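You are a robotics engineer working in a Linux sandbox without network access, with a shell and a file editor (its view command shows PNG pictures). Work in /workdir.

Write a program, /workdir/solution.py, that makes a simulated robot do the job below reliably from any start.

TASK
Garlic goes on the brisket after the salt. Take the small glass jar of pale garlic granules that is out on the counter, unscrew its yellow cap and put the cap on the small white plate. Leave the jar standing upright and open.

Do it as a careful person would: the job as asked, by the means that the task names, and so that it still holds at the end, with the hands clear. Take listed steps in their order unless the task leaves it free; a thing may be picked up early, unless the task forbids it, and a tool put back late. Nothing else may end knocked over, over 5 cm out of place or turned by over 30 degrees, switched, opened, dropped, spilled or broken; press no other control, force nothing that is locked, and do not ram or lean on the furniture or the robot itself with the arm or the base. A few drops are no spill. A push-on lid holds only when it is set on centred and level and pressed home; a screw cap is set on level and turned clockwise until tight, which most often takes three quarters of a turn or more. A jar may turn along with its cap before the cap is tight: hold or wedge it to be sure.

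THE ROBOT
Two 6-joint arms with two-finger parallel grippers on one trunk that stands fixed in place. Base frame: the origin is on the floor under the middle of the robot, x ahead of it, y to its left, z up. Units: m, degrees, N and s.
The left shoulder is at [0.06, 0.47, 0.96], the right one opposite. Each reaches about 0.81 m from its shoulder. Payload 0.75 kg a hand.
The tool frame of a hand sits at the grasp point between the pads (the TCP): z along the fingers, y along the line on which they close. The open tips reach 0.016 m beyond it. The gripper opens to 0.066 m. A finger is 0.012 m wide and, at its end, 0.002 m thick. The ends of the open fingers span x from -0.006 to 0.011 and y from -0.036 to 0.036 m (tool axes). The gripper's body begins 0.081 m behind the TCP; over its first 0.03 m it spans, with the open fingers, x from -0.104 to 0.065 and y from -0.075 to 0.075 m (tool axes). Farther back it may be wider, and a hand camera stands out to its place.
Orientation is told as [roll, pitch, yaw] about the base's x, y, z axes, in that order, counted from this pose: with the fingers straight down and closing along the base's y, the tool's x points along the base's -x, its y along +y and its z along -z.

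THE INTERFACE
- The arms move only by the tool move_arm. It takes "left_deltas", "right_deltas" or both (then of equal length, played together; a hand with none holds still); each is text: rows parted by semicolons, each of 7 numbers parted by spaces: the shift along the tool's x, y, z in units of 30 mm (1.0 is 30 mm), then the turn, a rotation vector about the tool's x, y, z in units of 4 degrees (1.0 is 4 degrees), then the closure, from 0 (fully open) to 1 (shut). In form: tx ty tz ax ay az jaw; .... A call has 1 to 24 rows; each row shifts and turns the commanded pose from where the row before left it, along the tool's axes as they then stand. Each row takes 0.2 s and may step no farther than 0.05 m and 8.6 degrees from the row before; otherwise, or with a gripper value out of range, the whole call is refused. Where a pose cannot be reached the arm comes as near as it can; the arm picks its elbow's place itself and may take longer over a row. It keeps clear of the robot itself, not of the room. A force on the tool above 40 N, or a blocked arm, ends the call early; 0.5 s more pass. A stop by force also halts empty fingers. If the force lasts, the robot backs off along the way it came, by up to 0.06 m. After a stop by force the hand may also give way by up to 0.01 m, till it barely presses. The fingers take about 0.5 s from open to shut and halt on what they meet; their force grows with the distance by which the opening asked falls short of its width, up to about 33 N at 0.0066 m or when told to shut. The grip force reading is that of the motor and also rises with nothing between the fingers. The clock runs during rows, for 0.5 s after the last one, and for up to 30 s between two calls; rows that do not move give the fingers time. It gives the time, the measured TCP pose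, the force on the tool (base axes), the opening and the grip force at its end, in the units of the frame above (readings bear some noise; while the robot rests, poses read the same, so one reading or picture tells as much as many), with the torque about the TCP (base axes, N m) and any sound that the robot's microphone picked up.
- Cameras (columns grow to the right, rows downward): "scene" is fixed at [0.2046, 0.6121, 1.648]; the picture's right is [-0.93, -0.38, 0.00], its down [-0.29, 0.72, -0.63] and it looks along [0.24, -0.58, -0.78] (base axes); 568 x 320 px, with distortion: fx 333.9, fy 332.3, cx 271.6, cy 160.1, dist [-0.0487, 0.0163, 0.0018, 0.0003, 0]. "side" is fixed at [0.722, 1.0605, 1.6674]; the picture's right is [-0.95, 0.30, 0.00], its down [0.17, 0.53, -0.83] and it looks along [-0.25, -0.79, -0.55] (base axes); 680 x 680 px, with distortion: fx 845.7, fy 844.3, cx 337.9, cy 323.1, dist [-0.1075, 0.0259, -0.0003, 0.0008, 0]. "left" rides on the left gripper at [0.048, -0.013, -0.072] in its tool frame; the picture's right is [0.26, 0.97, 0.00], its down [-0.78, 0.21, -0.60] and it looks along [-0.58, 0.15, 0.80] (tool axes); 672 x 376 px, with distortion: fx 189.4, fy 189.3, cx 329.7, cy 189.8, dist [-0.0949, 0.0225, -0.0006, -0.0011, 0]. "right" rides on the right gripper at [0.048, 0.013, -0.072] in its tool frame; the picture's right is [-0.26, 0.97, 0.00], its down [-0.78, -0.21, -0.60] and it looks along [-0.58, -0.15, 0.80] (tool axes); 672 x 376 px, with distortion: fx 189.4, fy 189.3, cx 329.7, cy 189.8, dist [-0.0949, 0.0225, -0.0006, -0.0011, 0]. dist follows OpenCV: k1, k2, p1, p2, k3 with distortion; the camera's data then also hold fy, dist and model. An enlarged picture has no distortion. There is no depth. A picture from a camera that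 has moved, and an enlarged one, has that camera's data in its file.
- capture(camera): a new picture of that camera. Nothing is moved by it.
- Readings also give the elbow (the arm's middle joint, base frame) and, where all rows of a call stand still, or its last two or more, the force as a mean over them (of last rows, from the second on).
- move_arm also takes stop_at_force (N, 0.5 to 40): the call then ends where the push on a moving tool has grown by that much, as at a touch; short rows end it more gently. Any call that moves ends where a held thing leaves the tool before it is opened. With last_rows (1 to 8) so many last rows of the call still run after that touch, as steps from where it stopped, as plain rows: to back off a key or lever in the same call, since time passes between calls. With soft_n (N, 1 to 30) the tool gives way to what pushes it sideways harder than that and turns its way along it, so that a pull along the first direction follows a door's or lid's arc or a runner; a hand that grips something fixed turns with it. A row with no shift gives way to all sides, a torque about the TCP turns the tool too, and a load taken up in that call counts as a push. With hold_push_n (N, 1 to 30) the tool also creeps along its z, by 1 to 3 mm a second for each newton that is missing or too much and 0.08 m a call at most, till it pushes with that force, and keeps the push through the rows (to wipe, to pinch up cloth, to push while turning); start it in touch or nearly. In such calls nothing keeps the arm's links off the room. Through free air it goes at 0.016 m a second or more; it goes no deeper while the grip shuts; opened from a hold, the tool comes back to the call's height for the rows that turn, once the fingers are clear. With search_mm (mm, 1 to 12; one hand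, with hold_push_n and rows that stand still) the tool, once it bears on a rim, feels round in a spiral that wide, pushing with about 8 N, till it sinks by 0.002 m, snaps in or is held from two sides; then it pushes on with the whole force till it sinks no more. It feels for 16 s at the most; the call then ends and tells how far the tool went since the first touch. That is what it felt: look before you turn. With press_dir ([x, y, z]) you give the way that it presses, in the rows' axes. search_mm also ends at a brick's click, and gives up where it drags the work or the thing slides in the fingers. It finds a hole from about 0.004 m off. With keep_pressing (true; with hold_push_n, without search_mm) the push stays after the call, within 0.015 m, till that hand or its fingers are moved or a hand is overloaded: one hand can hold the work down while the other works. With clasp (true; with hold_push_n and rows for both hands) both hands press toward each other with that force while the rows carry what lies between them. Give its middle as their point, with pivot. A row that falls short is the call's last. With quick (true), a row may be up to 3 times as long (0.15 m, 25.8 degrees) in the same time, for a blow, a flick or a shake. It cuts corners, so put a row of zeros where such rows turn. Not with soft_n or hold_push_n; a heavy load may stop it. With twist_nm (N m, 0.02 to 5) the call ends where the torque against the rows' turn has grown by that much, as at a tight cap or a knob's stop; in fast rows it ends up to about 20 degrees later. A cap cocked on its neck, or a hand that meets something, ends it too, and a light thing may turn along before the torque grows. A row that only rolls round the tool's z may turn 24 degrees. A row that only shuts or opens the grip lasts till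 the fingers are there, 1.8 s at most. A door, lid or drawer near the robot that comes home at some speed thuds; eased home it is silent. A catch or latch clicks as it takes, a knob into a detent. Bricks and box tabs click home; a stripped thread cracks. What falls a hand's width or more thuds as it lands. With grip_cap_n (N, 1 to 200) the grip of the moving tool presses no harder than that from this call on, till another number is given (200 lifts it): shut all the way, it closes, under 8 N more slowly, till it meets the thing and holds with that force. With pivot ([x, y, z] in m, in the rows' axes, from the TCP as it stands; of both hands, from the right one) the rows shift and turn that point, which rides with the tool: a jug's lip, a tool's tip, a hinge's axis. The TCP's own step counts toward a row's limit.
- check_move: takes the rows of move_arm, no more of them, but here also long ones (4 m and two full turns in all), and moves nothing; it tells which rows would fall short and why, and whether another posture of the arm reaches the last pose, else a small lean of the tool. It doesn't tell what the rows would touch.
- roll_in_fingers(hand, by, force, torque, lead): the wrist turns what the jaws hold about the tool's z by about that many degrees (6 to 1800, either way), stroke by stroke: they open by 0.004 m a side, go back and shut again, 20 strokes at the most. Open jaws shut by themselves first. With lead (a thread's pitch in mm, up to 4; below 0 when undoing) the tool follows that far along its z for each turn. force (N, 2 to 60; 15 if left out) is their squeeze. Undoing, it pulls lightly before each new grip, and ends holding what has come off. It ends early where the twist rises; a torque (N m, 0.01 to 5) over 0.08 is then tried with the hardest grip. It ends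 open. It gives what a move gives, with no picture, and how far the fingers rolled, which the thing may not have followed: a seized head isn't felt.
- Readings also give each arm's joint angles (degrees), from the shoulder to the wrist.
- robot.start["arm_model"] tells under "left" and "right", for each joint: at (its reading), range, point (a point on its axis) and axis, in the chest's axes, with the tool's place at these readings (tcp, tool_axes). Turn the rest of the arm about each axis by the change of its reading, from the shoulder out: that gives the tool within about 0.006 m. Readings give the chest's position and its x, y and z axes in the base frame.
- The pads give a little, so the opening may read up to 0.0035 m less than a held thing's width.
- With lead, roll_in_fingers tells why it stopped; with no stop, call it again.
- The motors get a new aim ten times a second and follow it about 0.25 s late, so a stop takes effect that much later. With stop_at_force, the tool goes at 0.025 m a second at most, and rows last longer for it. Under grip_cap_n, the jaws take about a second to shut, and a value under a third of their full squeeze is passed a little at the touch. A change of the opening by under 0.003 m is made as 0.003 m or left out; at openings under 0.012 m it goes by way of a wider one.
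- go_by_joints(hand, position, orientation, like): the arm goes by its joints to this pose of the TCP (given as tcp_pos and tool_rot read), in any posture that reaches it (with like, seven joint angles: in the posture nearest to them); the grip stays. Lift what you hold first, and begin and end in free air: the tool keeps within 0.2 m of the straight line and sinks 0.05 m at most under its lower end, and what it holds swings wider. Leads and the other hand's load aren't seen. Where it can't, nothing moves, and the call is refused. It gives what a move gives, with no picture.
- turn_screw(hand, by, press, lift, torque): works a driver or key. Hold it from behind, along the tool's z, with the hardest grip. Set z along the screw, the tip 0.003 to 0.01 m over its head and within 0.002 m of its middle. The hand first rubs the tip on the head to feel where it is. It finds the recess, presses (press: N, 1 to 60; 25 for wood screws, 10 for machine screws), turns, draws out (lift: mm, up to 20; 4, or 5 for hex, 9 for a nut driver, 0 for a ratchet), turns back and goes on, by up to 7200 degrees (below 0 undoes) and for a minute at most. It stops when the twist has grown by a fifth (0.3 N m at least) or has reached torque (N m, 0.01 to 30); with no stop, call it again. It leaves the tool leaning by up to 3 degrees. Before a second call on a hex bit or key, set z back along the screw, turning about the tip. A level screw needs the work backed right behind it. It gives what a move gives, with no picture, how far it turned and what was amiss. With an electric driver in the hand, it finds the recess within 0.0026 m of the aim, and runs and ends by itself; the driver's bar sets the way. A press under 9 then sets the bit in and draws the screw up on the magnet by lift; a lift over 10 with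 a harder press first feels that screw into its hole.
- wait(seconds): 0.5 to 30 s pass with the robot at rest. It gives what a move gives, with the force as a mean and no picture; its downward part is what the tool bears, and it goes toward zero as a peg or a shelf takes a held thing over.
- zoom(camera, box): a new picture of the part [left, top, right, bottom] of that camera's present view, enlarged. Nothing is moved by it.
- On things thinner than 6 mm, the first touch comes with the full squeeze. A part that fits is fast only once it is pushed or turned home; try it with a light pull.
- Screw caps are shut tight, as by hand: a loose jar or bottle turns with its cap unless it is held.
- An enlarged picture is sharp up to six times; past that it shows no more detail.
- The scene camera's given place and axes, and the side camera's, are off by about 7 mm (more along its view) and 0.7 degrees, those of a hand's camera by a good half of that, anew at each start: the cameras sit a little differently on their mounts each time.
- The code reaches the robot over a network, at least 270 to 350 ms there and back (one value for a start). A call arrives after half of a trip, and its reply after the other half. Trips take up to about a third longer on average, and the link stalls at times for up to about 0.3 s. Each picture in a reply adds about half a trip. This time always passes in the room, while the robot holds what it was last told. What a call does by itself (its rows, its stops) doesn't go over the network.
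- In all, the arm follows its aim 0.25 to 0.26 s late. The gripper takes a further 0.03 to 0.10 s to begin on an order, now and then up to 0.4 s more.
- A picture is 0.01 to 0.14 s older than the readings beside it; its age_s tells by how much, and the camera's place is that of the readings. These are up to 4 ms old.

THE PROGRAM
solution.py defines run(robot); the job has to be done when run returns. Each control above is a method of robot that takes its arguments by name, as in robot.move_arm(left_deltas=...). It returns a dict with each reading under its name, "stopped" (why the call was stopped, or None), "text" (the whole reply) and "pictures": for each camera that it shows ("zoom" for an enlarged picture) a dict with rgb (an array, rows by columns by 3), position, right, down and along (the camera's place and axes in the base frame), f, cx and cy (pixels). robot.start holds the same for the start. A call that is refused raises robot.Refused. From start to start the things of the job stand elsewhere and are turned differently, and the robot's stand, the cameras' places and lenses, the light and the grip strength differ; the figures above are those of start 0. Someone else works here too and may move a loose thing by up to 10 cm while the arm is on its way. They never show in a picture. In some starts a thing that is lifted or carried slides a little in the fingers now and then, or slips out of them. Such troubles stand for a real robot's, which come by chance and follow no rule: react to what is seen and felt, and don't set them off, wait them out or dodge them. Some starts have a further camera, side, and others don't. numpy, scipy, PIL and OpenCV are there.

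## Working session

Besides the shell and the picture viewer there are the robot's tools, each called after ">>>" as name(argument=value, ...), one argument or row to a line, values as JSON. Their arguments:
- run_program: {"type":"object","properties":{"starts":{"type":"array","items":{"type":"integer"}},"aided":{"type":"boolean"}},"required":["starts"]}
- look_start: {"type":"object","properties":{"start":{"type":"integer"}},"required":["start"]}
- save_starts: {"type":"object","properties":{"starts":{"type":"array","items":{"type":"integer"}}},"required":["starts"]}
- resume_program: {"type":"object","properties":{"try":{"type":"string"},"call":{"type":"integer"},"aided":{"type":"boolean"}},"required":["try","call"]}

Start 0 reads:
t: 0.0
left_tcp_pos: [0.3013, 0.1869, 1.1165]
left_tool_rot: [0.5, 0.4, -0.1]
left_force: [0.8, 0.4, -0.5]
left_wrist_torque: [0.02, -0.08, -0.03]
left_finger_gap: 0.0661
left_finger_force: 0.0
left_joint angles: [49.6, 4.0, 0.0, 74.2, 0.0, 102.4, 49.5]
left_elbow: [0.1122, 0.4089, 1.2551]
right_tcp_pos: [0.2742, -0.0941, 1.116]
right_tool_rot: [-0.6, 0.3, 0.1]
right_force: [-1.7, -0.8, 0.1]
right_wrist_torque: [0.01, -0.02, -0.03]
right_finger_gap: 0.0661
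right_finger_force: 0.0
right_joint angles: [60.3, 17.8, 0.0, 55.0, 0.0, 107.8, 60.2]
right_elbow: [0.1331, -0.3409, 1.2271]
chest position: [-0.0001, 0.0002, 0.9601]
chest axes: [[1.0, -0.0002, 0.0], [0.0002, 1.0, 0.0], [0.0, 0.0, 1.0]]
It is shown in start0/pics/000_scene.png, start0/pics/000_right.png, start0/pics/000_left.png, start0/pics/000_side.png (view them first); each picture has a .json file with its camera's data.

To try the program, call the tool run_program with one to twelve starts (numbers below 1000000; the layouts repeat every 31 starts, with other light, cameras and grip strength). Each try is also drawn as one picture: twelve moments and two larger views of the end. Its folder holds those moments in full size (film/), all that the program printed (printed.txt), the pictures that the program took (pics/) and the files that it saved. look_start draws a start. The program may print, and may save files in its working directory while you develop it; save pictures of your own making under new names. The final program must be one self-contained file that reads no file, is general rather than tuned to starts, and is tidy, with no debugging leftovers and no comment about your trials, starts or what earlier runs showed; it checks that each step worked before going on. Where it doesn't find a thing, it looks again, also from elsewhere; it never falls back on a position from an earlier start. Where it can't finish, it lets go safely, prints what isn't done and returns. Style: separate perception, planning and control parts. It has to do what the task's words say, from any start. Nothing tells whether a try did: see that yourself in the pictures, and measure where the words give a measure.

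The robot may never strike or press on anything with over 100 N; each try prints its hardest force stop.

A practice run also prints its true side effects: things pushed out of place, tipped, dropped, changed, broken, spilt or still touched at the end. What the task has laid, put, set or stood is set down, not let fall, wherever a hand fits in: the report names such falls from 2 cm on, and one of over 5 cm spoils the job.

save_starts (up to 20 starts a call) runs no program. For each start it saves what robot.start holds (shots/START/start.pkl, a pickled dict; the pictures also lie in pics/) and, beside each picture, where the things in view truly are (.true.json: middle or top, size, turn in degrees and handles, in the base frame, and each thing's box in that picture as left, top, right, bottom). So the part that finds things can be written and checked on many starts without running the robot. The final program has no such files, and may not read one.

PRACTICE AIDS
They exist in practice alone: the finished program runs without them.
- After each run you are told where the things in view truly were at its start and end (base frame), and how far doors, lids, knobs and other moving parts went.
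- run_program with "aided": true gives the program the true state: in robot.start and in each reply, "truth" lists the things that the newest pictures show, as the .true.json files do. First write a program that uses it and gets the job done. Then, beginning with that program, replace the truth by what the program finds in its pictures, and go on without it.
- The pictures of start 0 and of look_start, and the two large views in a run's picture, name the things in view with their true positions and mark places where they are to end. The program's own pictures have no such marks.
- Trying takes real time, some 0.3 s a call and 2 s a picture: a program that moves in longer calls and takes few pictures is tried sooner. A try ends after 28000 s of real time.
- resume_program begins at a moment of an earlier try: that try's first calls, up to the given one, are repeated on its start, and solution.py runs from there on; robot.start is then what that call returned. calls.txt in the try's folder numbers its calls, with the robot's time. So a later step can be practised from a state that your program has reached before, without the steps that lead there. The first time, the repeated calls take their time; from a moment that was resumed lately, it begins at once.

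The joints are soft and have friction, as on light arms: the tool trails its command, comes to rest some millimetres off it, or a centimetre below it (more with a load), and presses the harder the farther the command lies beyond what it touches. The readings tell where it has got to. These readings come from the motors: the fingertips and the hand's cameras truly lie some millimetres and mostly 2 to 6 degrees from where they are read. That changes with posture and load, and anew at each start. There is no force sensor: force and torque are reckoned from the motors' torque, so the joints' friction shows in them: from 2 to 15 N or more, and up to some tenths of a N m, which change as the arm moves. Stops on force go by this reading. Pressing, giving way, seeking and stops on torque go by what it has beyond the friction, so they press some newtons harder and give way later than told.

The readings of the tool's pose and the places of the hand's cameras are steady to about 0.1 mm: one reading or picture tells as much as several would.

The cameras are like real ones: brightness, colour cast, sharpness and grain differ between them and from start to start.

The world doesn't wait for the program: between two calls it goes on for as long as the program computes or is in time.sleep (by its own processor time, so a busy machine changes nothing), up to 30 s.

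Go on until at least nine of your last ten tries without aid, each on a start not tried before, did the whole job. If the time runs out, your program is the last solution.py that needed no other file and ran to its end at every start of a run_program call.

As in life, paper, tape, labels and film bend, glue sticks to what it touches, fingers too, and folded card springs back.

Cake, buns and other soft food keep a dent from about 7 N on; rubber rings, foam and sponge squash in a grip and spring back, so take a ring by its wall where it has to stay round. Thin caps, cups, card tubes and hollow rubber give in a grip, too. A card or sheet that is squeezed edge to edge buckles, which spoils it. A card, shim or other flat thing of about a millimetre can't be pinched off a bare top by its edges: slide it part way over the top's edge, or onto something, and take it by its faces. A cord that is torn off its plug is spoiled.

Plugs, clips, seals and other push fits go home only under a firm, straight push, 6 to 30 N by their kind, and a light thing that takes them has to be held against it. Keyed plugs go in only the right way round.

```bash
cd /workdir; ls -laR . | head -50; cat start0/pics/*.json; nproc; free -g; python3 -c "import cv2, numpy, scipy; print(cv2.__version__, numpy.__version__, scipy.__version__)"; pip list 2>/dev/null
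```

```text
.:
total 16
drwxr-xr-x  4 agent agent 4096 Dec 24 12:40 .
drwxr-xr-x 22 root  root  4096 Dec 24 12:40 ..
drwxr-xr-x  2 agent agent 4096 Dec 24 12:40 pics
drwxr-xr-x  3 agent agent 4096 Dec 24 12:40 start0

./pics:
total 8
drwxr-xr-x 2 agent agent 4096 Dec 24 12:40 .
drwxr-xr-x 4 agent agent 4096 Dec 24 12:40 ..

./start0:
total 12
drwxr-xr-x 3 agent agent 4096 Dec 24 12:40 .
drwxr-xr-x 4 agent agent 4096 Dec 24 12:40 ..
drwxr-xr-x 2 agent agent 4096 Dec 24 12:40 pics

./start0/pics:
total 1320
drwxr-xr-x 2 agent agent   4096 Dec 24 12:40 .
drwxr-xr-x 3 agent agent   4096 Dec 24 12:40 ..
-rw-r--r-- 1 agent agent    277 Jan  1  1970 000_left.json
-rw-r--r-- 1 agent agent 269977 Jan  1  1970 000_left.png
-rw-r--r-- 1 agent agent    280 Jan  1  1970 000_right.json
-rw-r--r-- 1 agent agent 314982 Jan  1  1970 000_right.png
-rw-r--r-- 1 agent agent    274 Jan  1  1970 000_scene.json
-rw-r--r-- 1 agent agent 254734 Jan  1  1970 000_scene.png
-rw-r--r-- 1 agent agent    275 Jan  1  1970 000_side.json
-rw-r--r-- 1 agent agent 481029 Jan  1  1970 000_side.png
{"position": [0.2526, 0.1723, 1.1893], "right": [-0.2553, 0.9668, 0.0106], "down": [0.7804, 0.1996, 0.5926], "along": [0.5708, 0.1596, -0.8055], "f": 189.4, "cx": 329.7, "cy": 189.8, "fy": 189.3, "dist": [-0.0949, 0.0225, -0.0006, -0.0011, 0], "model": "radial", "age_s": 0.04}{"position": [0.2266, -0.0819, 1.1886], "right": [0.2541, 0.9671, -0.0112], "down": [0.7797, -0.1981, 0.594], "along": [0.5722, -0.1597, -0.8044], "f": 189.4, "cx": 329.7, "cy": 189.8, "fy": 189.3, "dist": [-0.0949, 0.0225, -0.0006, -0.0011, 0], "model": "radial", "age_s": 0.039}{"position": [0.2046, 0.6121, 1.648], "right": [-0.926, -0.3776, 0.0], "down": [-0.2931, 0.7188, -0.6305], "along": [0.238, -0.5838, -0.7762], "f": 333.9, "cx": 271.6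, "cy": 160.1, "fy": 332.3, "dist": [-0.0487, 0.0163, 0.0018, 0.0003, 0], "model": "radial", "age_s": 0.051}{"position": [0.722, 1.0605, 1.6674], "right": [-0.9529, 0.3032, 0.0], "down": [0.1682, 0.5286, -0.832], "along": [-0.2523, -0.7929, -0.5547], "f": 845.7, "cx": 337.9, "cy": 323.1, "fy": 844.3, "dist": [-0.1075, 0.0259, -0.0003, 0.0008, 0], "model": "radial", "age_s": 0.025}2
               total        used        free      shared  buff/cache   available
Mem:               3           0           3           0           0           3
Swap:              0           0           0
4.12.0 2.3.5 1.16.1
```

View /workdir/start0/pics/000_scene.png

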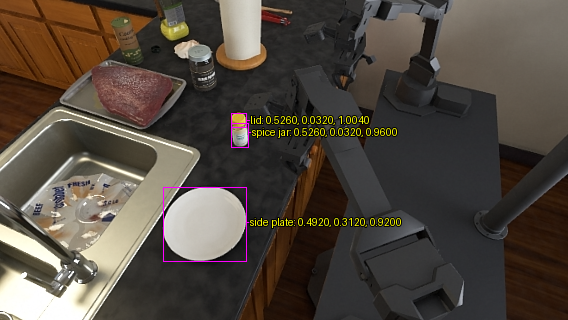

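View /workdir/start0/pics/000_side.png

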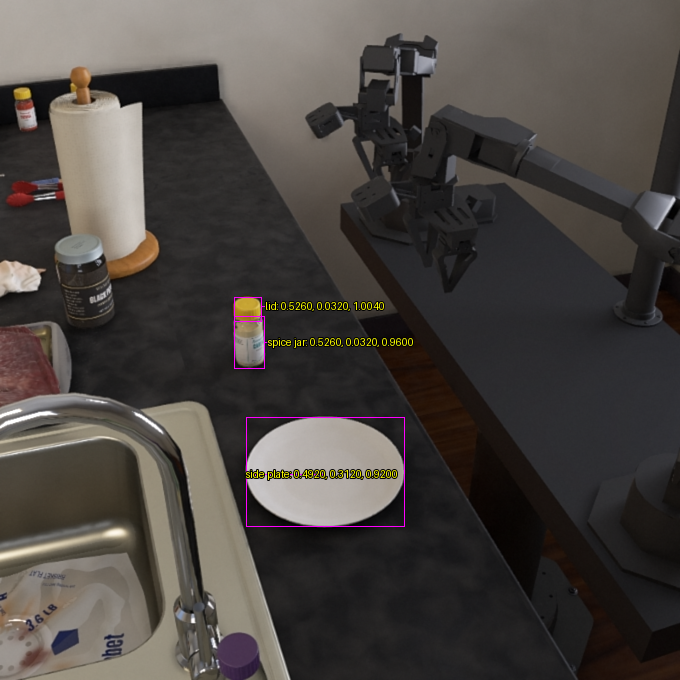

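View /workdir/start0/pics/000_left.png

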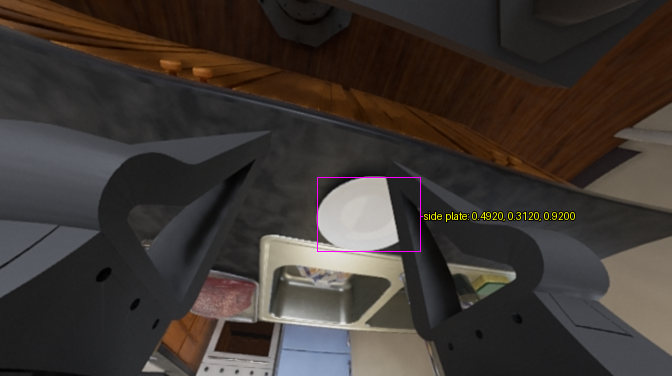

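View /workdir/start0/pics/000_right.png

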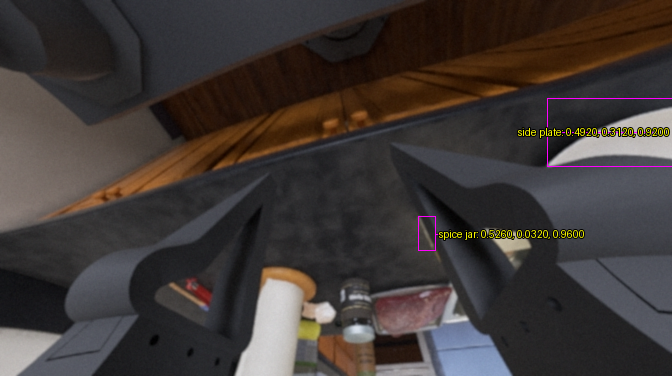

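>>> save_starts(
  starts=[0,1,2,3,4,5,6,7,8,9,10,11,12,13,14,15,16,17,18,19],
)

```text
shots/0: start.pkl, pics/000_scene.true.json, pics/000_right.true.json, pics/000_left.true.json, pics/000_side.true.json
shots/1: start.pkl, pics/000_scene.true.json, pics/000_right.true.json, pics/000_left.true.json, pics/000_side.true.json
shots/2: start.pkl, pics/000_scene.true.json, pics/000_right.true.json, pics/000_left.true.json, pics/000_side.true.json
shots/3: start.pkl, pics/000_scene.true.json, pics/000_right.true.json, pics/000_left.true.json, pics/000_side.true.json
shots/4: start.pkl, pics/000_scene.true.json, pics/000_right.true.json, pics/000_left.true.json, pics/000_side.true.json
shots/5: start.pkl, pics/000_scene.true.json, pics/000_right.true.json, pics/000_left.true.json, pics/000_side.true.json
shots/6: start.pkl, pics/000_scene.true.json, pics/000_right.true.json, pics/000_left.true.json, pics/000_side.true.json
shots/7: start.pkl, pics/000_scene.true.json, pics/000_right.true.json, pics/000_left.true.json, pics/000_side.true.json
shots/8: start.pkl, pics/000_scene.true.json, pics/000_right.true.json, pics/000_left.true.json, pics/000_side.true.json
shots/9: start.pkl, pics/000_scene.true.json, pics/000_right.true.json, pics/000_left.true.json, pics/000_side.true.json
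shots/10: start.pkl, pics/000_scene.true.json, pics/000_right.true.json, pics/000_left.true.json, pics/000_side.true.json
shots/11: start.pkl, pics/000_scene.true.json, pics/000_right.true.json, pics/000_left.true.json, pics/000_side.true.json
shots/12: start.pkl, pics/000_scene.true.json, pics/000_right.true.json, pics/000_left.true.json, pics/000_side.true.json
shots/13: start.pkl, pics/000_scene.true.json, pics/000_right.true.json, pics/000_left.true.json, pics/000_side.true.json
shots/14: start.pkl, pics/000_scene.true.json, pics/000_right.true.json, pics/000_left.true.json, pics/000_side.true.json
shots/15: start.pkl, pics/000_scene.true.json, pics/000_right.true.json, pics/000_left.true.json, pics/000_side.true.json
shots/16: start.pkl, pics/000_scene.true.json, pics/000_right.true.json, pics/000_left.true.json, pics/000_side.true.json
shots/17: start.pkl, pics/000_scene.true.json, pics/000_right.true.json, pics/000_left.true.json, pics/000_side.true.json
shots/18: start.pkl, pics/000_scene.true.json, pics/000_right.true.json, pics/000_left.true.json, pics/000_side.true.json
shots/19: start.pkl, pics/000_scene.true.json, pics/000_right.true.json, pics/000_left.true.json, pics/000_side.true.json
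```

```bash
cd /workdir; ls shots/0 shots/0/pics; cat shots/0/pics/*.true.json; python3 -c "
import pickle
d=pickle.load(open('shots/0/start.pkl','rb'))
for k,v in d.items():
    if k!='pictures': print(k, repr(v))
for k,v in d['pictures'].items():
    print(k,{a:(b if a!='rgb' else b.shape) for a,b in v.items()})
"
```

```text
shots/0:
pics
start.pkl

shots/0/pics:
000_left.json
000_left.png
000_left.true.json
000_right.json
000_right.png
000_right.true.json
000_scene.json
000_scene.png
000_scene.true.json
000_side.json
000_side.png
000_side.true.json
{"time_s": 0.0, "things": [{"name": "spice jar", "centre": [0.526, 0.032, 0.96], "size": [0.043, 0.043, 0.1], "yaw": -147.0, "tilt": 0, "foot_top_z": [0.91, 1.01]}, {"name": "side plate", "centre": [0.492, 0.312, 0.92], "size": [0.2, 0.197, 0.02], "yaw": -8.0, "tilt": 0, "foot_top_z": [0.91, 0.93], "box": [317, 177, 420, 251]}, {"name": "lid", "centre": [0.526, 0.032, 1.004], "size": [0.039, 0.039, 0.018], "yaw": -147.0, "tilt": 0, "foot_top_z": [0.995, 1.013]}]}{"time_s": 0.0, "things": [{"name": "spice jar", "centre": [0.526, 0.032, 0.96], "size": [0.043, 0.043, 0.1], "yaw": -147.0, "tilt": 0, "foot_top_z": [0.91, 1.01], "box": [418, 216, 435, 250]}, {"name": "side plate", "centre": [0.492, 0.312, 0.92], "size": [0.2, 0.197, 0.02], "yaw": -8.0, "tilt": 0, "foot_top_z": [0.91, 0.93], "box": [547, 98, 757, 166]}, {"name": "lid", "centre": [0.526, 0.032, 1.004], "size": [0.039, 0.039, 0.018], "yaw": -147.0, "tilt": 0, "foot_top_z": [0.995, 1.013]}]}{"time_s": 0.0, "things": [{"name": "spice jar", "centre": [0.526, 0.032, 0.96], "size": [0.043, 0.043, 0.1], "yaw": -147.0, "tilt": 0, "foot_top_z": [0.91, 1.01], "box": [231, 123, 248, 147]}, {"name": "side plate", "centre": [0.492, 0.312, 0.92], "size": [0.2, 0.197, 0.02], "yaw":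 -8.0, "tilt": 0, "foot_top_z": [0.91, 0.93], "box": [163, 187, 246, 261]}, {"name": "lid", "centre": [0.526, 0.032, 1.004], "size": [0.039, 0.039, 0.018], "yaw": -147.0, "tilt": 0, "foot_top_z": [0.995, 1.013], "box": [231, 113, 246, 127]}]}{"time_s": 0.0, "things": [{"name": "spice jar", "centre": [0.526, 0.032, 0.96], "size": [0.043, 0.043, 0.1], "yaw": -147.0, "tilt": 0, "foot_top_z": [0.91, 1.01], "box": [234, 316, 264, 368]}, {"name": "side plate", "centre": [0.492, 0.312, 0.92], "size": [0.2, 0.197, 0.02], "yaw": -8.0, "tilt": 0, "foot_top_z": [0.91, 0.93], "box": [246, 417, 404, 526]}, {"name": "lid", "centre": [0.526, 0.032, 1.004], "size": [0.039, 0.039, 0.018], "yaw": -147.0, "tilt": 0, "foot_top_z": [0.995, 1.013], "box": [234, 297, 261, 321]}]}stopped None
text 't: 0.0\nleft_tcp_pos: [0.3013, 0.1869, 1.1165]\nleft_tool_rot: [0.5, 0.4, -0.1]\nleft_force: [0.8, 0.4, -0.5]\nleft_wrist_torque: [0.02, -0.08, -0.03]\nleft_finger_gap: 0.0661\nleft_finger_force: 0.0\nleft_joint angles: [49.6, 4.0, 0.0, 74.2, 0.0, 102.4, 49.5]\nleft_elbow: [0.1122, 0.4089, 1.2551]\nright_tcp_pos: [0.2742, -0.0941, 1.116]\nright_tool_rot: [-0.6, 0.3, 0.1]\nright_force: [-1.7, -0.8, 0.1]\nright_wrist_torque: [0.01, -0.02, -0.03]\nright_finger_gap: 0.0661\nright_finger_force: 0.0\nright_joint angles: [60.3, 17.8, 0.0, 55.0, 0.0, 107.8, 60.2]\nright_elbow: [0.1331, -0.3409, 1.2271]\nchest position: [-0.0001, 0.0002, 0.9601]\nchest axes: [[1.0, -0.0002, 0.0], [0.0002, 1.0, 0.0], [0.0, 0.0, 1.0]]'
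t 0.0
left_tcp_pos [0.3013, 0.1869, 1.1165]
left_tool_rot [0.5, 0.4, -0.1]
left_force [0.8, 0.4, -0.5]
left_wrist_torque [0.02, -0.08, -0.03]
left_finger_gap 0.0661
left_finger_force 0.0
left_joint angles [49.6, 4.0, 0.0, 74.2, 0.0, 102.4, 49.5]
left_elbow [0.1122, 0.4089, 1.2551]
right_tcp_pos [0.2742, -0.0941, 1.116]
right_tool_rot [-0.6, 0.3, 0.1]
right_force [-1.7, -0.8, 0.1]
right_wrist_torque [0.01, -0.02, -0.03]
right_finger_gap 0.0661
right_finger_force 0.0
right_joint angles [60.3, 17.8, 0.0, 55.0, 0.0, 107.8, 60.2]
right_elbow [0.1331, -0.3409, 1.2271]
chest position [-0.0001, 0.0002, 0.9601]
chest axes [[1.0, -0.0002, 0.0], [0.0002, 1.0, 0.0], [0.0, 0.0, 1.0]]
arm_model {'left': {'at': [49.57, 4.02, 0.0, 74.21, 0.01, 102.43, 49.46], 'range': [[-175.0, 175.0], [-104.0, 70.0], [0.0, 0.0], [2.0, 178.0], [-175.0, 175.0], [-105.0, 126.0], [-175.0, 175.0]], 'point': [[0.06, 0.47, -0.048], [0.06, 0.47, 0.0], [0.06, 0.47, 0.0], [0.1122, 0.4088, 0.2951], [0.2392, 0.2598, 0.3359], [0.3026, 0.1852, 0.3563], [0.3019, 0.1861, 0.2516]], 'axis': [[0.0, 0.0, -1.0], [0.7611, 0.6486, 0.0], [0.0, 0.0, 0.0], [0.7611, 0.6486, 0.0], [-0.6349, 0.7451, -0.204], [0.7612, 0.6486, -0.0001], [0.0075, -0.0087, 0.9999]], 'slides': [False, False, False, False, False, False, False], 'tcp': [0.3012, 0.187, 0.1566], 'tool_axes': [[-1.0, 0.0011, 0.0067], [0.0011, 1.0, 0.0086], [-0.0067, 0.0087, -0.9999]]}, 'right': {'at': [60.31, 17.82, 0.0, 55.04, 0.02, 107.84, 60.2], 'range': [[-175.0, 175.0], [-104.0, 70.0], [0.0, 0.0], [2.0, 178.0], [-175.0, 175.0], [-105.0, 126.0], [-175.0, 175.0]], 'point': [[0.06, -0.47, -0.0481], [0.06, -0.47, 0.0], [0.06, -0.47, 0.0], [0.1335, -0.341, 0.2674], [0.2282, -0.175, 0.3263], [0.2755, -0.092, 0.3558], [0.2749, -0.0931, 0.2511]], 'axis': [[0.0, 0.0, 1.0], [-0.8687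, 0.4953, 0.0], [0.0, 0.0, 0.0], [-0.8687, 0.4953, 0.0], [0.4733, 0.8301, 0.2947], [-0.8688, 0.4952, 0.0003], [-0.0063, -0.0105, -0.9999]], 'slides': [False, False, False, False, False, False, False], 'tcp': [0.2744, -0.0941, 0.1561], 'tool_axes': [[-1.0, -0.0011, 0.0055], [-0.0012, 0.9999, -0.0104], [-0.0055, -0.0105, -0.9999]]}}
scene {'position': array([0.2046, 0.6121, 1.648 ]), 'right': array([-0.926 , -0.3776,  0.    ]), 'down': array([-0.2931,  0.7188, -0.6305]), 'along': array([ 0.238 , -0.5838, -0.7762]), 'f': 333.9, 'cx': 271.6, 'cy': 160.1, 'fy': 332.3, 'dist': array([-0.0487,  0.0163,  0.0018,  0.0003,  0.    ]), 'model': 'radial', 'age_s': 0.051, 'rgb': (320, 568, 3)}
right {'position': array([ 0.2266, -0.0819,  1.1886]), 'right': array([ 0.2541,  0.9671, -0.0112]), 'down': array([ 0.7797, -0.1981,  0.594 ]), 'along': array([ 0.5722, -0.1597, -0.8044]), 'f': 189.4, 'cx': 329.7, 'cy': 189.8, 'fy': 189.3, 'dist': array([-0.0949,  0.0225, -0.0006, -0.0011,  0.    ]), 'model': 'radial', 'age_s': 0.039, 'rgb': (376, 672, 3)}
left {'position': array([0.2526, 0.1723, 1.1893]), 'right': array([-0.2553,  0.9668,  0.0106]), 'down': array([0.7804, 0.1996, 0.5926]), 'along': array([ 0.5708,  0.1596, -0.8055]), 'f': 189.4, 'cx': 329.7, 'cy': 189.8, 'fy': 189.3, 'dist': array([-0.0949,  0.0225, -0.0006, -0.0011,  0.    ]), 'model': 'radial', 'age_s': 0.04, 'rgb': (376, 672, 3)}
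side {'position': array([0.722 , 1.0605, 1.6674]), 'right': array([-0.9529,  0.3032,  0.    ]), 'down': array([ 0.1682,  0.5286, -0.832 ]), 'along': array([-0.2523, -0.7929, -0.5547]), 'f': 845.7, 'cx': 337.9, 'cy': 323.1, 'fy': 844.3, 'dist': array([-0.1075,  0.0259, -0.0003,  0.0008,  0.    ]), 'model': 'radial', 'age_s': 0.025, 'rgb': (680, 680, 3)}
```

>>> save_starts(
  starts=[20,21,22,23,24,25,26,27,28,29,30,31,32,33,34,35,36,37,38,39],
)

```text
shots/20: start.pkl, pics/000_scene.true.json, pics/000_right.true.json, pics/000_left.true.json, pics/000_side.true.json
shots/21: start.pkl, pics/000_scene.true.json, pics/000_right.true.json, pics/000_left.true.json, pics/000_side.true.json
shots/22: start.pkl, pics/000_scene.true.json, pics/000_right.true.json, pics/000_left.true.json, pics/000_side.true.json
shots/23: start.pkl, pics/000_scene.true.json, pics/000_right.true.json, pics/000_left.true.json, pics/000_side.true.json
shots/24: start.pkl, pics/000_scene.true.json, pics/000_right.true.json, pics/000_left.true.json, pics/000_side.true.json
shots/25: start.pkl, pics/000_scene.true.json, pics/000_right.true.json, pics/000_left.true.json, pics/000_side.true.json
shots/26: start.pkl, pics/000_scene.true.json, pics/000_right.true.json, pics/000_left.true.json, pics/000_side.true.json
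shots/27: start.pkl, pics/000_scene.true.json, pics/000_right.true.json, pics/000_left.true.json, pics/000_side.true.json
shots/28: start.pkl, pics/000_scene.true.json, pics/000_right.true.json, pics/000_left.true.json, pics/000_side.true.json
shots/29: start.pkl, pics/000_scene.true.json, pics/000_right.true.json, pics/000_left.true.json, pics/000_side.true.json
shots/30: start.pkl, pics/000_scene.true.json, pics/000_right.true.json, pics/000_left.true.json, pics/000_side.true.json
shots/31: start.pkl, pics/000_scene.true.json, pics/000_right.true.json, pics/000_left.true.json, pics/000_side.true.json
shots/32: start.pkl, pics/000_scene.true.json, pics/000_right.true.json, pics/000_left.true.json, pics/000_side.true.json
shots/33: start.pkl, pics/000_scene.true.json, pics/000_right.true.json, pics/000_left.true.json, pics/000_side.true.json
shots/34: start.pkl, pics/000_scene.true.json, pics/000_right.true.json, pics/000_left.true.json, pics/000_side.true.json
shots/35: start.pkl, pics/000_scene.true.json, pics/000_right.true.json, pics/000_left.true.json, pics/000_side.true.json
shots/36: start.pkl, pics/000_scene.true.json, pics/000_right.true.json, pics/000_left.true.json, pics/000_side.true.json
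shots/37: start.pkl, pics/000_scene.true.json, pics/000_right.true.json, pics/000_left.true.json, pics/000_side.true.json
shots/38: start.pkl, pics/000_scene.true.json, pics/000_right.true.json, pics/000_left.true.json, pics/000_side.true.json
shots/39: start.pkl, pics/000_scene.true.json, pics/000_right.true.json, pics/000_left.true.json, pics/000_side.true.json
```

```bash
cd /workdir; cat > summ.py <<'E'
import pickle, json, numpy as np, cv2
ims=[]
for s in range(40):
    d=pickle.load(open(f'shots/{s}/start.pkl','rb'))
    th={}
    import glob
    for f in glob.glob(f'shots/{s}/pics/*.true.json'):
        for t in json.load(open(f))['things']: th[t['name']]=t
    print(s, list(d['pictures'].keys()), {k:(v['centre'],v['size']) for k,v in th.items()}, d['left_tcp_pos'], d['right_tcp_pos'], d['chest position'], d['pictures']['scene']['position'], d['pictures']['scene']['rgb'].shape, d['pictures']['scene']['f'])
    im=cv2.resize(d['pictures']['scene']['rgb'][:,:,::-1],(568,320)).copy()
    cv2.putText(im,str(s),(5,20),0,0.7,(0,255,0),2)
    ims.append(im)
for k in range(4):
    sub=ims[k*12:(k+1)*12]
    while len(sub)<12: sub.append(np.zeros_like(ims[0]))
    cv2.imwrite(f'pics/m{k}.png',np.vstack([np.hstack(sub[i*3:i*3+3]) for i in range(4)]))
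E
python3 summ.py
```

```text
0 ['scene', 'right', 'left', 'side'] {'spice jar': ([0.526, 0.032, 0.96], [0.043, 0.043, 0.1]), 'side plate': ([0.492, 0.312, 0.92], [0.2, 0.197, 0.02]), 'lid': ([0.526, 0.032, 1.004], [0.039, 0.039, 0.018])} [0.3013, 0.1869, 1.1165] [0.2742, -0.0941, 1.116] [-0.0001, 0.0002, 0.9601] [0.2046 0.6121 1.648 ] (320, 568, 3) 333.9
1 ['scene', 'right', 'left', 'side'] {'spice jar': ([0.478, 0.038, 0.96], [0.043, 0.043, 0.1]), 'side plate': ([0.473, 0.223, 0.92], [0.2, 0.197, 0.02]), 'lid': ([0.478, 0.038, 1.004], [0.039, 0.039, 0.018])} [0.2993, 0.1907, 1.117] [0.2684, -0.111, 1.1467] [-0.0, 0.0001, 0.9601] [ 0.9235 -0.2197  1.4866] (320, 568, 3) 420.3
2 ['scene', 'right', 'left', 'side'] {'spice jar': ([0.524, -0.098, 0.96], [0.043, 0.043, 0.1]), 'side plate': ([0.436, 0.111, 0.92], [0.2, 0.197, 0.02]), 'lid': ([0.524, -0.098, 1.004], [0.039, 0.039, 0.018])} [0.2775, 0.0853, 1.1157] [0.3016, -0.1858, 1.1173] [-0.0, 0.0001, 0.9602] [1.0215 0.2376 1.4445] (320, 568, 3) 420.3Traceback (most recent call last):
  File "/workdir/summ.py", line 9, in <module>
    print(s, list(d['pictures'].keys()), {k:(v['centre'],v['size']) for k,v in th.items()}, d['left_tcp_pos'], d['right_tcp_pos'], d['chest position'], d['pictures']['scene']['position'], d['pictures']['scene']['rgb'].shape, d['pictures']['scene']['f'])
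                                                         ~^^^^^^^^
KeyError: 'size'
```

```bash
cd /workdir; cat shots/3/pics/000_scene.true.json; echo; sed -i "s/(v\['centre'\],v\['size'\])/(v.get('centre'),v.get('size') if k!='spice jar' and 0 else '')/" summ.py; python3 summ.py | sed "s/, '')//g; s/'scene', 'right', 'left'//"
```

```text
{"time_s": 0.0, "things": [{"name": "spice jar", "centre": [0.508, -0.145, 0.96], "size": [0.043, 0.043, 0.1], "yaw": 28.0, "tilt": 0, "foot_top_z": [0.91, 1.01], "box": [122, 179, 145, 214]}, {"name": "side plate", "centre": [0.502, 0.158, 0.92], "size": [0.2, 0.197, 0.02], "yaw": 135.0, "tilt": 0, "foot_top_z": [0.91, 0.93], "box": [192, 217, 291, 284]}, {"name": "lid", "centre": [0.508, -0.145, 1.004], "size": [0.039, 0.039, 0.018], "yaw": 28.0, "tilt": 0, "foot_top_z": [0.995, 1.013], "box": [121, 168, 139, 183]}, {"name": "cap of the dish soap", "centre": [0.672, 0.63, 1.117], "size": [0.031, 0.031, 0.018], "yaw": 80.0, "tilt": 0, "foot_top_z": [1.108, 1.126]}, {"name": "tap lever", "centre": [0.69, 0.53, 0.98], "handles": [[0.69, 0.535, 1.046]], "moves": "turns", "axis": [0.0, 1.0, 0.0], "pivot": [0.69, 0.516, 0.961], "now": -0.0, "shut_open": [0.0, 40.0]}, {"name": "bottle of dish soap", "centre": [0.672, 0.63, 1.017], "size": [0.078, 0.05, 0.212], "yaw": 80.0, "tilt": 0, "foot_top_z": [0.911, 1.123]}, {"name": "mixer tap spout", "centre": [0.768, 0.47, 1.181], "handles": [[0.88, 0.47, 1.144]], "moves": "turns", "axis": [0.0, 0.0, 1.0], "pivot": [0.69, 0.47, 1.001], "now": 0.0, "shut_open": [0.0, 60.0], "box": [302, 246, 384, 330]}, {"name": "sponge", "centre": [0.67, 0.75, 0.927], "corners": [[0.703, 0.707, 0.914], [0.697, 0.797, 0.914], [0.637, 0.792, 0.914], [0.643, 0.703, 0.928]], "top_z": 0.943}]}
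0 [, 'side'] {'spice jar': ([0.526, 0.032, 0.96], 'side plate': ([0.492, 0.312, 0.92], 'lid': ([0.526, 0.032, 1.004]} [0.3013, 0.1869, 1.1165] [0.2742, -0.0941, 1.116] [-0.0001, 0.0002, 0.9601] [0.2046 0.6121 1.648 ] (320, 568, 3) 333.9
1 [, 'side'] {'spice jar': ([0.478, 0.038, 0.96], 'side plate': ([0.473, 0.223, 0.92], 'lid': ([0.478, 0.038, 1.004]} [0.2993, 0.1907, 1.117] [0.2684, -0.111, 1.1467] [-0.0, 0.0001, 0.9601] [ 0.9235 -0.2197  1.4866] (320, 568, 3) 420.3
2 [, 'side'] {'spice jar': ([0.524, -0.098, 0.96], 'side plate': ([0.436, 0.111, 0.92], 'lid': ([0.524, -0.098, 1.004]} [0.2775, 0.0853, 1.1157] [0.3016, -0.1858, 1.1173] [-0.0, 0.0001, 0.9602] [1.0215 0.2376 1.4445] (320, 568, 3) 420.3
3 [, 'side'] {'spice jar': ([0.508, -0.145, 0.96], 'side plate': ([0.502, 0.158, 0.92], 'lid': ([0.508, -0.145, 1.004], 'cap of the dish soap': ([0.672, 0.63, 1.117], 'tap lever': ([0.69, 0.53, 0.98], 'bottle of dish soap': ([0.672, 0.63, 1.017], 'mixer tap spout': ([0.768, 0.47, 1.181], 'sponge': ([0.67, 0.75, 0.927]} [0.3966, 0.47, 1.1119] [0.2898, -0.2035, 1.1172] [-0.0001, 0.0002, 0.9599] [1.0193 0.5393 1.5092] (320, 568, 3) 420.3
4 [, 'side'] {'spice jar': ([0.376, 0.062, 0.96], 'side plate': ([0.47, 0.228, 0.92], 'lid': ([0.376, 0.062, 1.004], 'pepper lid': ([0.702, -0.166, 1.039]} [0.2867, 0.2087, 1.139] [0.2807, -0.074, 1.1163] [0.0002, 0.0, 0.9599] [1.0203 0.563  1.8124] (320, 568, 3) 420.3
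5 [, 'side'] {'spice jar': ([0.391, -0.093, 0.96], 'side plate': ([0.389, 0.172, 0.92], 'lid': ([0.391, -0.093, 1.004], 'paper towel on the roll': ([0.659, -0.343, 1.066], 'roll of paper towels': ([0.658, -0.37, 1.069], 'wooden towel holder': ([0.658, -0.37, 1.089], 'pepper lid': ([0.702, -0.166, 1.039], 'jar of black pepper': ([0.702, -0.166, 0.977]} [0.2831, 0.064, 1.1152] [0.3332, -0.2535, 1.1172] [0.0001, 0.0, 0.96] [-0.1555 -0.4412  1.4622] (320, 568, 3) 420.3
6 [, 'side'] {'spice jar': ([0.538, -0.124, 0.96], 'side plate': ([0.476, 0.076, 0.92], 'lid': ([0.538, -0.124, 1.004]} [0.2854, 0.0556, 1.1154] [0.301, -0.1867, 1.1462] [0.0, 0.0001, 0.96] [1.2476 0.3961 1.6888] (320, 568, 3) 420.3
7 [, 'side'] {'spice jar': ([0.419, -0.182, 0.96], 'side plate': ([0.393, 0.169, 0.92], 'lid': ([0.419, -0.182, 1.004], 'cap of the dish soap': ([0.622, 0.58, 1.117], 'bottle of dish soap': ([0.622, 0.58, 1.017], 'tap lever': ([0.64, 0.48, 0.98], 'paper towel on the roll': ([0.659, -0.442, 1.066], 'mixer tap spout': ([0.718, 0.42, 1.181], 'roll of paper towels': ([0.658, -0.47, 1.069], 'pepper lid': ([0.703, -0.266, 1.039]} [0.3004, 0.47, 1.1587] [0.2869, -0.3046, 1.1922] [-0.0, -0.0, 0.9599] [0.2465 0.5768 1.7729] (320, 568, 3) 363.6
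8 [, 'side'] {'spice jar': ([0.497, -0.099, 0.96], 'side plate': ([0.51, 0.117, 0.92], 'lid': ([0.497, -0.099, 1.004], 'paper towel on the roll': ([0.689, -0.483, 1.067], 'pepper lid': ([0.753, -0.266, 1.039], 'roll of paper towels': ([0.708, -0.47, 1.069], 'jar of black pepper': ([0.753, -0.266, 0.977]} [0.2774, 0.0847, 1.1159] [0.3284, -0.2587, 1.117] [-0.0001, 0.0001, 0.9599] [ 0.8519 -0.5032  1.4736] (320, 568, 3) 420.3
9 [, 'side'] {'spice jar': ([0.508, -0.177, 0.96], 'side plate': ([0.417, 0.167, 0.92], 'lid': ([0.508, -0.177, 1.004], 'cap of the dish soap': ([0.672, 0.58, 1.117], 'bottle of dish soap': ([0.672, 0.58, 1.017], 'tap lever': ([0.69, 0.48, 0.98], 'mixer tap spout': ([0.768, 0.42, 1.181], 'sponge': ([0.67, 0.7, 0.927]} [0.3969, 0.4696, 1.1125] [0.2835, -0.2121, 1.1173] [0.0001, 0.0, 0.9601] [0.6604 0.6288 1.6809] (320, 568, 3) 370.6
10 [, 'side'] {'spice jar': ([0.521, -0.019, 0.96], 'side plate': ([0.406, 0.312, 0.92], 'lid': ([0.521, -0.019, 1.004], 'paper towel on the roll': ([0.659, -0.242, 1.066], 'roll of paper towels': ([0.658, -0.27, 1.069], 'pepper lid': ([0.703, -0.066, 1.039]} [0.2732, 0.0978, 1.1167] [0.272, -0.1002, 1.116] [0.0001, -0.0001, 0.96] [ 0.2016 -0.4851  1.455 ] (320, 568, 3) 420.3
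11 [, 'side'] {'spice jar': ([0.455, -0.206, 0.96], 'side plate': ([0.52, 0.002, 0.92], 'lid': ([0.455, -0.206, 1.004], 'cap of the dish soap': ([0.672, 0.58, 1.117], 'bottle of dish soap': ([0.672, 0.58, 1.017], 'tap lever': ([0.69, 0.48, 0.98], 'mixer tap spout': ([0.768, 0.42, 1.181], 'sponge': ([0.67, 0.7, 0.927], 'paper towel on the roll': ([0.709, -0.442, 1.066], 'roll of paper towels': ([0.708, -0.47, 1.069]} [0.3967, 0.4696, 1.1129] [0.2955, -0.2957, 1.1176] [-0.0001, -0.0001, 0.9602] [0.7921 0.7389 1.4959] (320, 568, 3) 420.3
12 [, 'side'] {'spice jar': ([0.515, -0.178, 0.96], 'side plate': ([0.505, 0.068, 0.92], 'lid': ([0.515, -0.178, 1.004], 'cap of the dish soap': ([0.672, 0.58, 1.117], 'bottle of dish soap': ([0.672, 0.58, 1.017], 'tap lever': ([0.69, 0.48, 0.98], 'mixer tap spout': ([0.768, 0.42, 1.181], 'sponge': ([0.67, 0.7, 0.927]} [0.397, 0.4704, 1.1125] [0.2844, -0.2117, 1.1169] [-0.0001, 0.0001, 0.9601] [0.7247 0.514  1.7633] (320, 568, 3) 420.3
13 [, 'side'] {'spice jar': ([0.529, -0.072, 0.96], 'side plate': ([0.411, 0.234, 0.92], 'lid': ([0.529, -0.072, 1.004], 'paper towel on the roll': ([0.659, -0.343, 1.066], 'roll of paper towels': ([0.658, -0.37, 1.069], 'pepper lid': ([0.702, -0.166, 1.039], 'jar of black pepper': ([0.702, -0.166, 0.977], 'wooden towel holder': ([0.658, -0.37, 1.089]} [0.2848, 0.0584, 1.1149] [0.3038, -0.182, 1.1166] [0.0, -0.0, 0.96] [ 0.1908 -0.7349  1.8481] (320, 568, 3) 420.3
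14 [, 'side'] {'spice jar': ([0.469, -0.038, 0.96], 'side plate': ([0.439, 0.18, 0.92], 'lid': ([0.469, -0.038, 1.004], 'pepper lid': ([0.702, -0.266, 1.039], 'jar of black pepper': ([0.702, -0.266, 0.977], 'paper towel on the roll': ([0.658, -0.443, 1.066]} [0.2757, 0.0919, 1.1157] [0.3054, -0.18, 1.1168] [-0.0, -0.0, 0.9599] [ 0.1193 -1.0642  2.021 ] (320, 568, 3) 420.3
15 [, 'side'] {'spice jar': ([0.512, -0.065, 0.96], 'side plate': ([0.403, 0.202, 0.92], 'lid': ([0.512, -0.065, 1.004]} [0.2712, 0.1044, 1.1154] [0.2614, -0.127, 1.1515] [0.0, 0.0001, 0.9599] [0.6778 0.4769 1.6626] (320, 568, 3) 420.3
16 [, 'side'] {'spice jar': ([0.406, -0.143, 0.96], 'side plate': ([0.414, 0.224, 0.92], 'lid': ([0.406, -0.143, 1.004], 'cap of the dish soap': ([0.622, 0.58, 1.117], 'bottle of dish soap': ([0.622, 0.58, 1.017], 'tap lever': ([0.64, 0.48, 0.98], 'mixer tap spout': ([0.718, 0.42, 1.181], 'sponge': ([0.62, 0.7, 0.927], 'paper towel on the roll': ([0.658, -0.443, 1.066], 'roll of paper towels': ([0.658, -0.47, 1.069], 'pepper lid': ([0.702, -0.266, 1.039], 'wooden towel holder': ([0.658, -0.47, 1.089], 'jar of black pepper': ([0.702, -0.266, 0.977]} [0.3971, 0.4706, 1.1368] [0.2953, -0.2965, 1.1409] [0.0001, 0.0001, 0.96] [0.0658 0.5657 1.7052] (320, 568, 3) 338.3
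17 [, 'side'] {'spice jar': ([0.423, -0.16, 0.96], 'side plate': ([0.446, 0.06, 0.92], 'lid': ([0.423, -0.16, 1.004], 'cap of the dish soap': ([0.672, 0.58, 1.117], 'bottle of dish soap': ([0.672, 0.58, 1.017], 'tap lever': ([0.69, 0.48, 0.98], 'paper towel on the roll': ([0.708, -0.443, 1.066], 'roll of paper towels': ([0.708, -0.47, 1.069], 'mixer tap spout': ([0.768, 0.42, 1.181], 'wooden towel holder': ([0.708, -0.47, 1.089], 'pepper lid': ([0.752, -0.266, 1.039], 'sponge': ([0.67, 0.7, 0.927], 'jar of black pepper': ([0.752, -0.266, 0.977]} [0.3969, 0.4693, 1.114] [0.3839, -0.3604, 1.1174] [-0.0001, -0.0001, 0.9599] [0.6166 0.6368 1.671 ] (320, 568, 3) 347.2
18 [, 'side'] {'spice jar': ([0.419, -0.1, 0.96], 'side plate': ([0.457, 0.268, 0.92], 'lid': ([0.419, -0.1, 1.004], 'cap of the dish soap': ([0.622, 0.63, 1.117], 'tap lever': ([0.64, 0.53, 0.98], 'bottle of dish soap': ([0.622, 0.63, 1.017], 'mixer tap spout': ([0.718, 0.47, 1.181], 'sponge': ([0.62, 0.75, 0.927], 'pepper lid': ([0.703, -0.216, 1.039], 'paper towel on the roll': ([0.639, -0.433, 1.067], 'jar of black pepper': ([0.703, -0.216, 0.977], 'roll of paper towels': ([0.658, -0.42, 1.069]} [0.3971, 0.4708, 1.1124] [0.3038, -0.1826, 1.1166] [0.0, 0.0, 0.9598] [0.3118 0.7178 1.6151] (320, 568, 3) 343.3
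19 [, 'side'] {'spice jar': ([0.523, -0.059, 0.96], 'side plate': ([0.421, 0.219, 0.92], 'lid': ([0.523, -0.059, 1.004], 'pepper lid': ([0.703, -0.216, 1.039], 'paper towel on the roll': ([0.639, -0.433, 1.067], 'roll of paper towels': ([0.658, -0.42, 1.069], 'jar of black pepper': ([0.703, -0.216, 0.977]} [0.284, 0.0624, 1.1149] [0.2991, -0.191, 1.1171] [-0.0001, -0.0001, 0.96] [ 0.4094 -0.6004  1.4915] (320, 568, 3) 420.3
20 [, 'side'] {'spice jar': ([0.422, -0.177, 0.96], 'side plate': ([0.398, 0.059, 0.92], 'lid': ([0.422, -0.177, 1.004], 'cap of the dish soap': ([0.622, 0.58, 1.117], 'paper towel on the roll': ([0.659, -0.442, 1.066], 'roll of paper towels': ([0.658, -0.47, 1.069], 'bottle of dish soap': ([0.622, 0.58, 1.017], 'tap lever': ([0.64, 0.48, 0.98], 'wooden towel holder': ([0.658, -0.47, 1.089], 'pepper lid': ([0.703, -0.266, 1.039], 'mixer tap spout': ([0.718, 0.42, 1.181], 'jar of black pepper': ([0.703, -0.266, 0.977]} [0.3006, 0.4703, 1.1577] [0.318, -0.3587, 1.1515] [-0.0, 0.0001, 0.9599] [0.1878 0.6065 1.7372] (320, 568, 3) 420.3
21 [, 'side'] {'spice jar': ([0.443, 0.01, 0.96], 'side plate': ([0.481, 0.208, 0.92], 'lid': ([0.443, 0.01, 1.004]} [0.2709, 0.1036, 1.1167] [0.2758, -0.0888, 1.1156] [0.0, 0.0001, 0.96] [0.946  0.2759 1.5306] (320, 568, 3) 382.8
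22 [, 'side'] {'spice jar': ([0.523, -0.032, 0.96], 'side plate': ([0.407, 0.275, 0.92], 'lid': ([0.523, -0.032, 1.004], 'paper towel on the roll': ([0.639, -0.383, 1.067], 'roll of paper towels': ([0.658, -0.37, 1.069], 'pepper lid': ([0.702, -0.166, 1.039], 'jar of black pepper': ([0.702, -0.166, 0.977], 'wooden towel holder': ([0.658, -0.37, 1.089]} [0.2749, 0.0935, 1.1157] [0.305, -0.1796, 1.1168] [-0.0, -0.0001, 0.9599] [1.0118 0.5988 1.9232] (320, 568, 3) 420.3
23 [, 'side'] {'spice jar': ([0.473, -0.06, 0.96], 'side plate': ([0.43, 0.194, 0.92], 'lid': ([0.473, -0.06, 1.004], 'paper towel on the roll': ([0.659, -0.343, 1.066], 'roll of paper towels': ([0.658, -0.37, 1.069], 'pepper lid': ([0.702, -0.166, 1.039], 'wooden towel holder': ([0.658, -0.37, 1.089], 'jar of black pepper': ([0.702, -0.166, 0.977]} [0.2806, 0.0759, 1.1154] [0.2944, -0.1978, 1.1173] [-0.0003, -0.0001, 0.9601] [ 0.2191 -0.7976  1.759 ] (320, 568, 3) 420.3
24 [, 'side'] {'spice jar': ([0.456, 0.005, 0.96], 'side plate': ([0.457, 0.205, 0.92], 'lid': ([0.456, 0.005, 1.004]} [0.2688, 0.1092, 1.1157] [0.2742, -0.0946, 1.1156] [0.0001, -0.0, 0.96] [0.7242 0.5837 1.5537] (320, 568, 3) 420.3
25 [, 'side'] {'spice jar': ([0.49, -0.099, 0.96], 'side plate': ([0.42, 0.258, 0.92], 'lid': ([0.49, -0.099, 1.004], 'paper towel on the roll': ([0.709, -0.342, 1.066]} [0.2875, 0.0442, 1.1154] [0.2903, -0.203, 1.117] [-0.0, 0.0, 0.96] [0.7694 0.548  1.6015] (320, 568, 3) 420.3
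26 [, 'side'] {'spice jar': ([0.439, -0.055, 0.96], 'side plate': ([0.429, 0.168, 0.92], 'lid': ([0.439, -0.055, 1.004]} [0.2802, 0.077, 1.116] [0.3124, -0.1665, 1.1159] [-0.0001, -0.0002, 0.9601] [0.081  0.7333 1.8962] (320, 568, 3) 420.3
27 [, 'side'] {'spice jar': ([0.461, -0.05, 0.96], 'side plate': ([0.428, 0.174, 0.92], 'lid': ([0.461, -0.05, 1.004]} [0.2849, 0.0579, 1.1153] [0.2627, -0.1224, 1.1509] [0.0, 0.0, 0.9598] [0.5468 0.6111 1.555 ] (320, 568, 3) 392.9
28 [, 'side'] {'spice jar': ([0.441, -0.023, 0.96], 'side plate': ([0.415, 0.209, 0.92], 'lid': ([0.441, -0.023, 1.004], 'pepper lid': ([0.703, -0.216, 1.039], 'paper towel on the roll': ([0.639, -0.433, 1.067], 'jar of black pepper': ([0.703, -0.216, 0.977]} [0.2752, 0.0924, 1.1153] [0.3021, -0.1855, 1.117] [0.0001, 0.0001, 0.9599] [ 0.7799 -0.3424  1.5521] (320, 568, 3) 420.3
29 [, 'side'] {'spice jar': ([0.413, -0.207, 0.96], 'side plate': ([0.364, -0.001, 0.92], 'paper towel on the roll': ([0.658, -0.443, 1.066], 'lid': ([0.413, -0.207, 1.004], 'roll of paper towels': ([0.658, -0.47, 1.069], 'cap of the dish soap': ([0.622, 0.58, 1.117], 'wooden towel holder': ([0.658, -0.47, 1.089], 'bottle of dish soap': ([0.622, 0.58, 1.017], 'tap lever': ([0.64, 0.48, 0.98], 'pepper lid': ([0.702, -0.266, 1.039], 'jar of black pepper': ([0.702, -0.266, 0.977], 'mixer tap spout': ([0.718, 0.42, 1.181]} [0.3003, 0.47, 1.1584] [0.3736, -0.4605, 1.1485] [0.0, 0.0002, 0.96] [0.4781 0.7252 2.1168] (320, 568, 3) 420.3
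30 [, 'side'] {'spice jar': ([0.425, -0.087, 0.96], 'side plate': ([0.396, 0.168, 0.92], 'lid': ([0.425, -0.087, 1.004], 'paper towel on the roll': ([0.639, -0.483, 1.067], 'pepper lid': ([0.703, -0.266, 1.039], 'jar of black pepper': ([0.703, -0.266, 0.977], 'wooden towel holder': ([0.658, -0.47, 1.089]} [0.2813, 0.0695, 1.1149] [0.319, -0.2705, 1.1181] [-0.0001, -0.0, 0.96] [ 0.7575 -0.5158  1.4644] (320, 568, 3) 420.3
31 [, 'side'] {'spice jar': ([0.526, 0.032, 0.96], 'side plate': ([0.492, 0.312, 0.92], 'lid': ([0.526, 0.032, 1.004]} [0.3019, 0.186, 1.1535] [0.2683, -0.1108, 1.1168] [0.0002, 0.0, 0.9598] [0.7433 0.8753 1.8774] (320, 568, 3) 420.3
32 [, 'side'] {'spice jar': ([0.478, 0.038, 0.96], 'side plate': ([0.473, 0.223, 0.92], 'lid': ([0.478, 0.038, 1.004], 'pepper lid': ([0.702, -0.166, 1.039]} [0.3004, 0.1885, 1.1169] [0.2734, -0.0976, 1.1163] [-0.0, 0.0, 0.96] [ 0.7322 -0.3896  1.485 ] (320, 568, 3) 420.3
33 [, 'side'] {'spice jar': ([0.524, -0.098, 0.96], 'side plate': ([0.436, 0.111, 0.92], 'lid': ([0.524, -0.098, 1.004], 'paper towel on the roll': ([0.689, -0.483, 1.067], 'pepper lid': ([0.753, -0.266, 1.039], 'roll of paper towels': ([0.708, -0.47, 1.069], 'jar of black pepper': ([0.753, -0.266, 0.977]} [0.2854, 0.054, 1.1152] [0.3259, -0.2627, 1.1177] [0.0001, -0.0001, 0.96] [0.8752 0.69   1.8182] (320, 568, 3) 420.3
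34 [, 'side'] {'spice jar': ([0.508, -0.145, 0.96], 'side plate': ([0.502, 0.158, 0.92], 'lid': ([0.508, -0.145, 1.004], 'cap of the dish soap': ([0.672, 0.63, 1.117], 'tap lever': ([0.69, 0.53, 0.98], 'bottle of dish soap': ([0.672, 0.63, 1.017], 'mixer tap spout': ([0.768, 0.47, 1.181], 'paper towel on the roll': ([0.709, -0.392, 1.066], 'roll of paper towels': ([0.708, -0.42, 1.069], 'sponge': ([0.67, 0.75, 0.927]} [0.3967, 0.4702, 1.1137] [0.3037, -0.2876, 1.118] [0.0001, 0.0, 0.9599] [1.0258 0.2841 1.6827] (320, 568, 3) 420.3
35 [, 'side'] {'spice jar': ([0.376, 0.062, 0.96], 'side plate': ([0.47, 0.228, 0.92], 'lid': ([0.376, 0.062, 1.004], 'pepper lid': ([0.702, -0.166, 1.039]} [0.3131, 0.1668, 1.1168] [0.2826, -0.0648, 1.1158] [0.0, 0.0, 0.96] [0.8496 0.723  1.8432] (320, 568, 3) 420.3
36 [, 'side'] {'spice jar': ([0.391, -0.093, 0.96], 'side plate': ([0.389, 0.172, 0.92], 'lid': ([0.391, -0.093, 1.004], 'paper towel on the roll': ([0.639, -0.383, 1.067], 'roll of paper towels': ([0.658, -0.37, 1.069], 'pepper lid': ([0.702, -0.166, 1.039], 'jar of black pepper': ([0.702, -0.166, 0.977], 'wooden towel holder': ([0.658, -0.37, 1.089]} [0.2868, 0.0442, 1.1146] [0.3025, -0.1846, 1.1168] [-0.0002, -0.0, 0.9602] [-0.2516 -0.5768  1.7569] (320, 568, 3) 420.3
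37 [, 'side'] {'spice jar': ([0.538, -0.124, 0.96], 'side plate': ([0.476, 0.076, 0.92], 'lid': ([0.538, -0.124, 1.004]} [0.288, 0.0373, 1.1142] [0.2889, -0.2047, 1.1173] [-0.0, -0.0, 0.9599] [ 0.7742 -0.4935  1.5079] (320, 568, 3) 420.3
38 [, 'side'] {'spice jar': ([0.419, -0.182, 0.96], 'side plate': ([0.393, 0.169, 0.92], 'lid': ([0.419, -0.182, 1.004], 'paper towel on the roll': ([0.659, -0.442, 1.066], 'cap of the dish soap': ([0.622, 0.58, 1.117], 'roll of paper towels': ([0.658, -0.47, 1.069], 'bottle of dish soap': ([0.622, 0.58, 1.017], 'tap lever': ([0.64, 0.48, 0.98], 'wooden towel holder': ([0.658, -0.47, 1.089], 'pepper lid': ([0.703, -0.266, 1.039], 'mixer tap spout': ([0.718, 0.42, 1.181], 'jar of black pepper': ([0.703, -0.266, 0.977]} [0.3, 0.4699, 1.1585] [0.3234, -0.3909, 1.1553] [-0.0, -0.0, 0.96] [-6.0000e-04  5.8350e-01  1.6921e+00] (320, 568, 3) 371.1
39 [, 'side'] {'spice jar': ([0.497, -0.099, 0.96], 'side plate': ([0.51, 0.117, 0.92], 'lid': ([0.497, -0.099, 1.004]} [0.2839, 0.0603, 1.1154] [0.2896, -0.2035, 1.1171] [0.0, 0.0001, 0.96] [ 0.9655 -0.1958  1.5453] (320, 568, 3) 404.2
```

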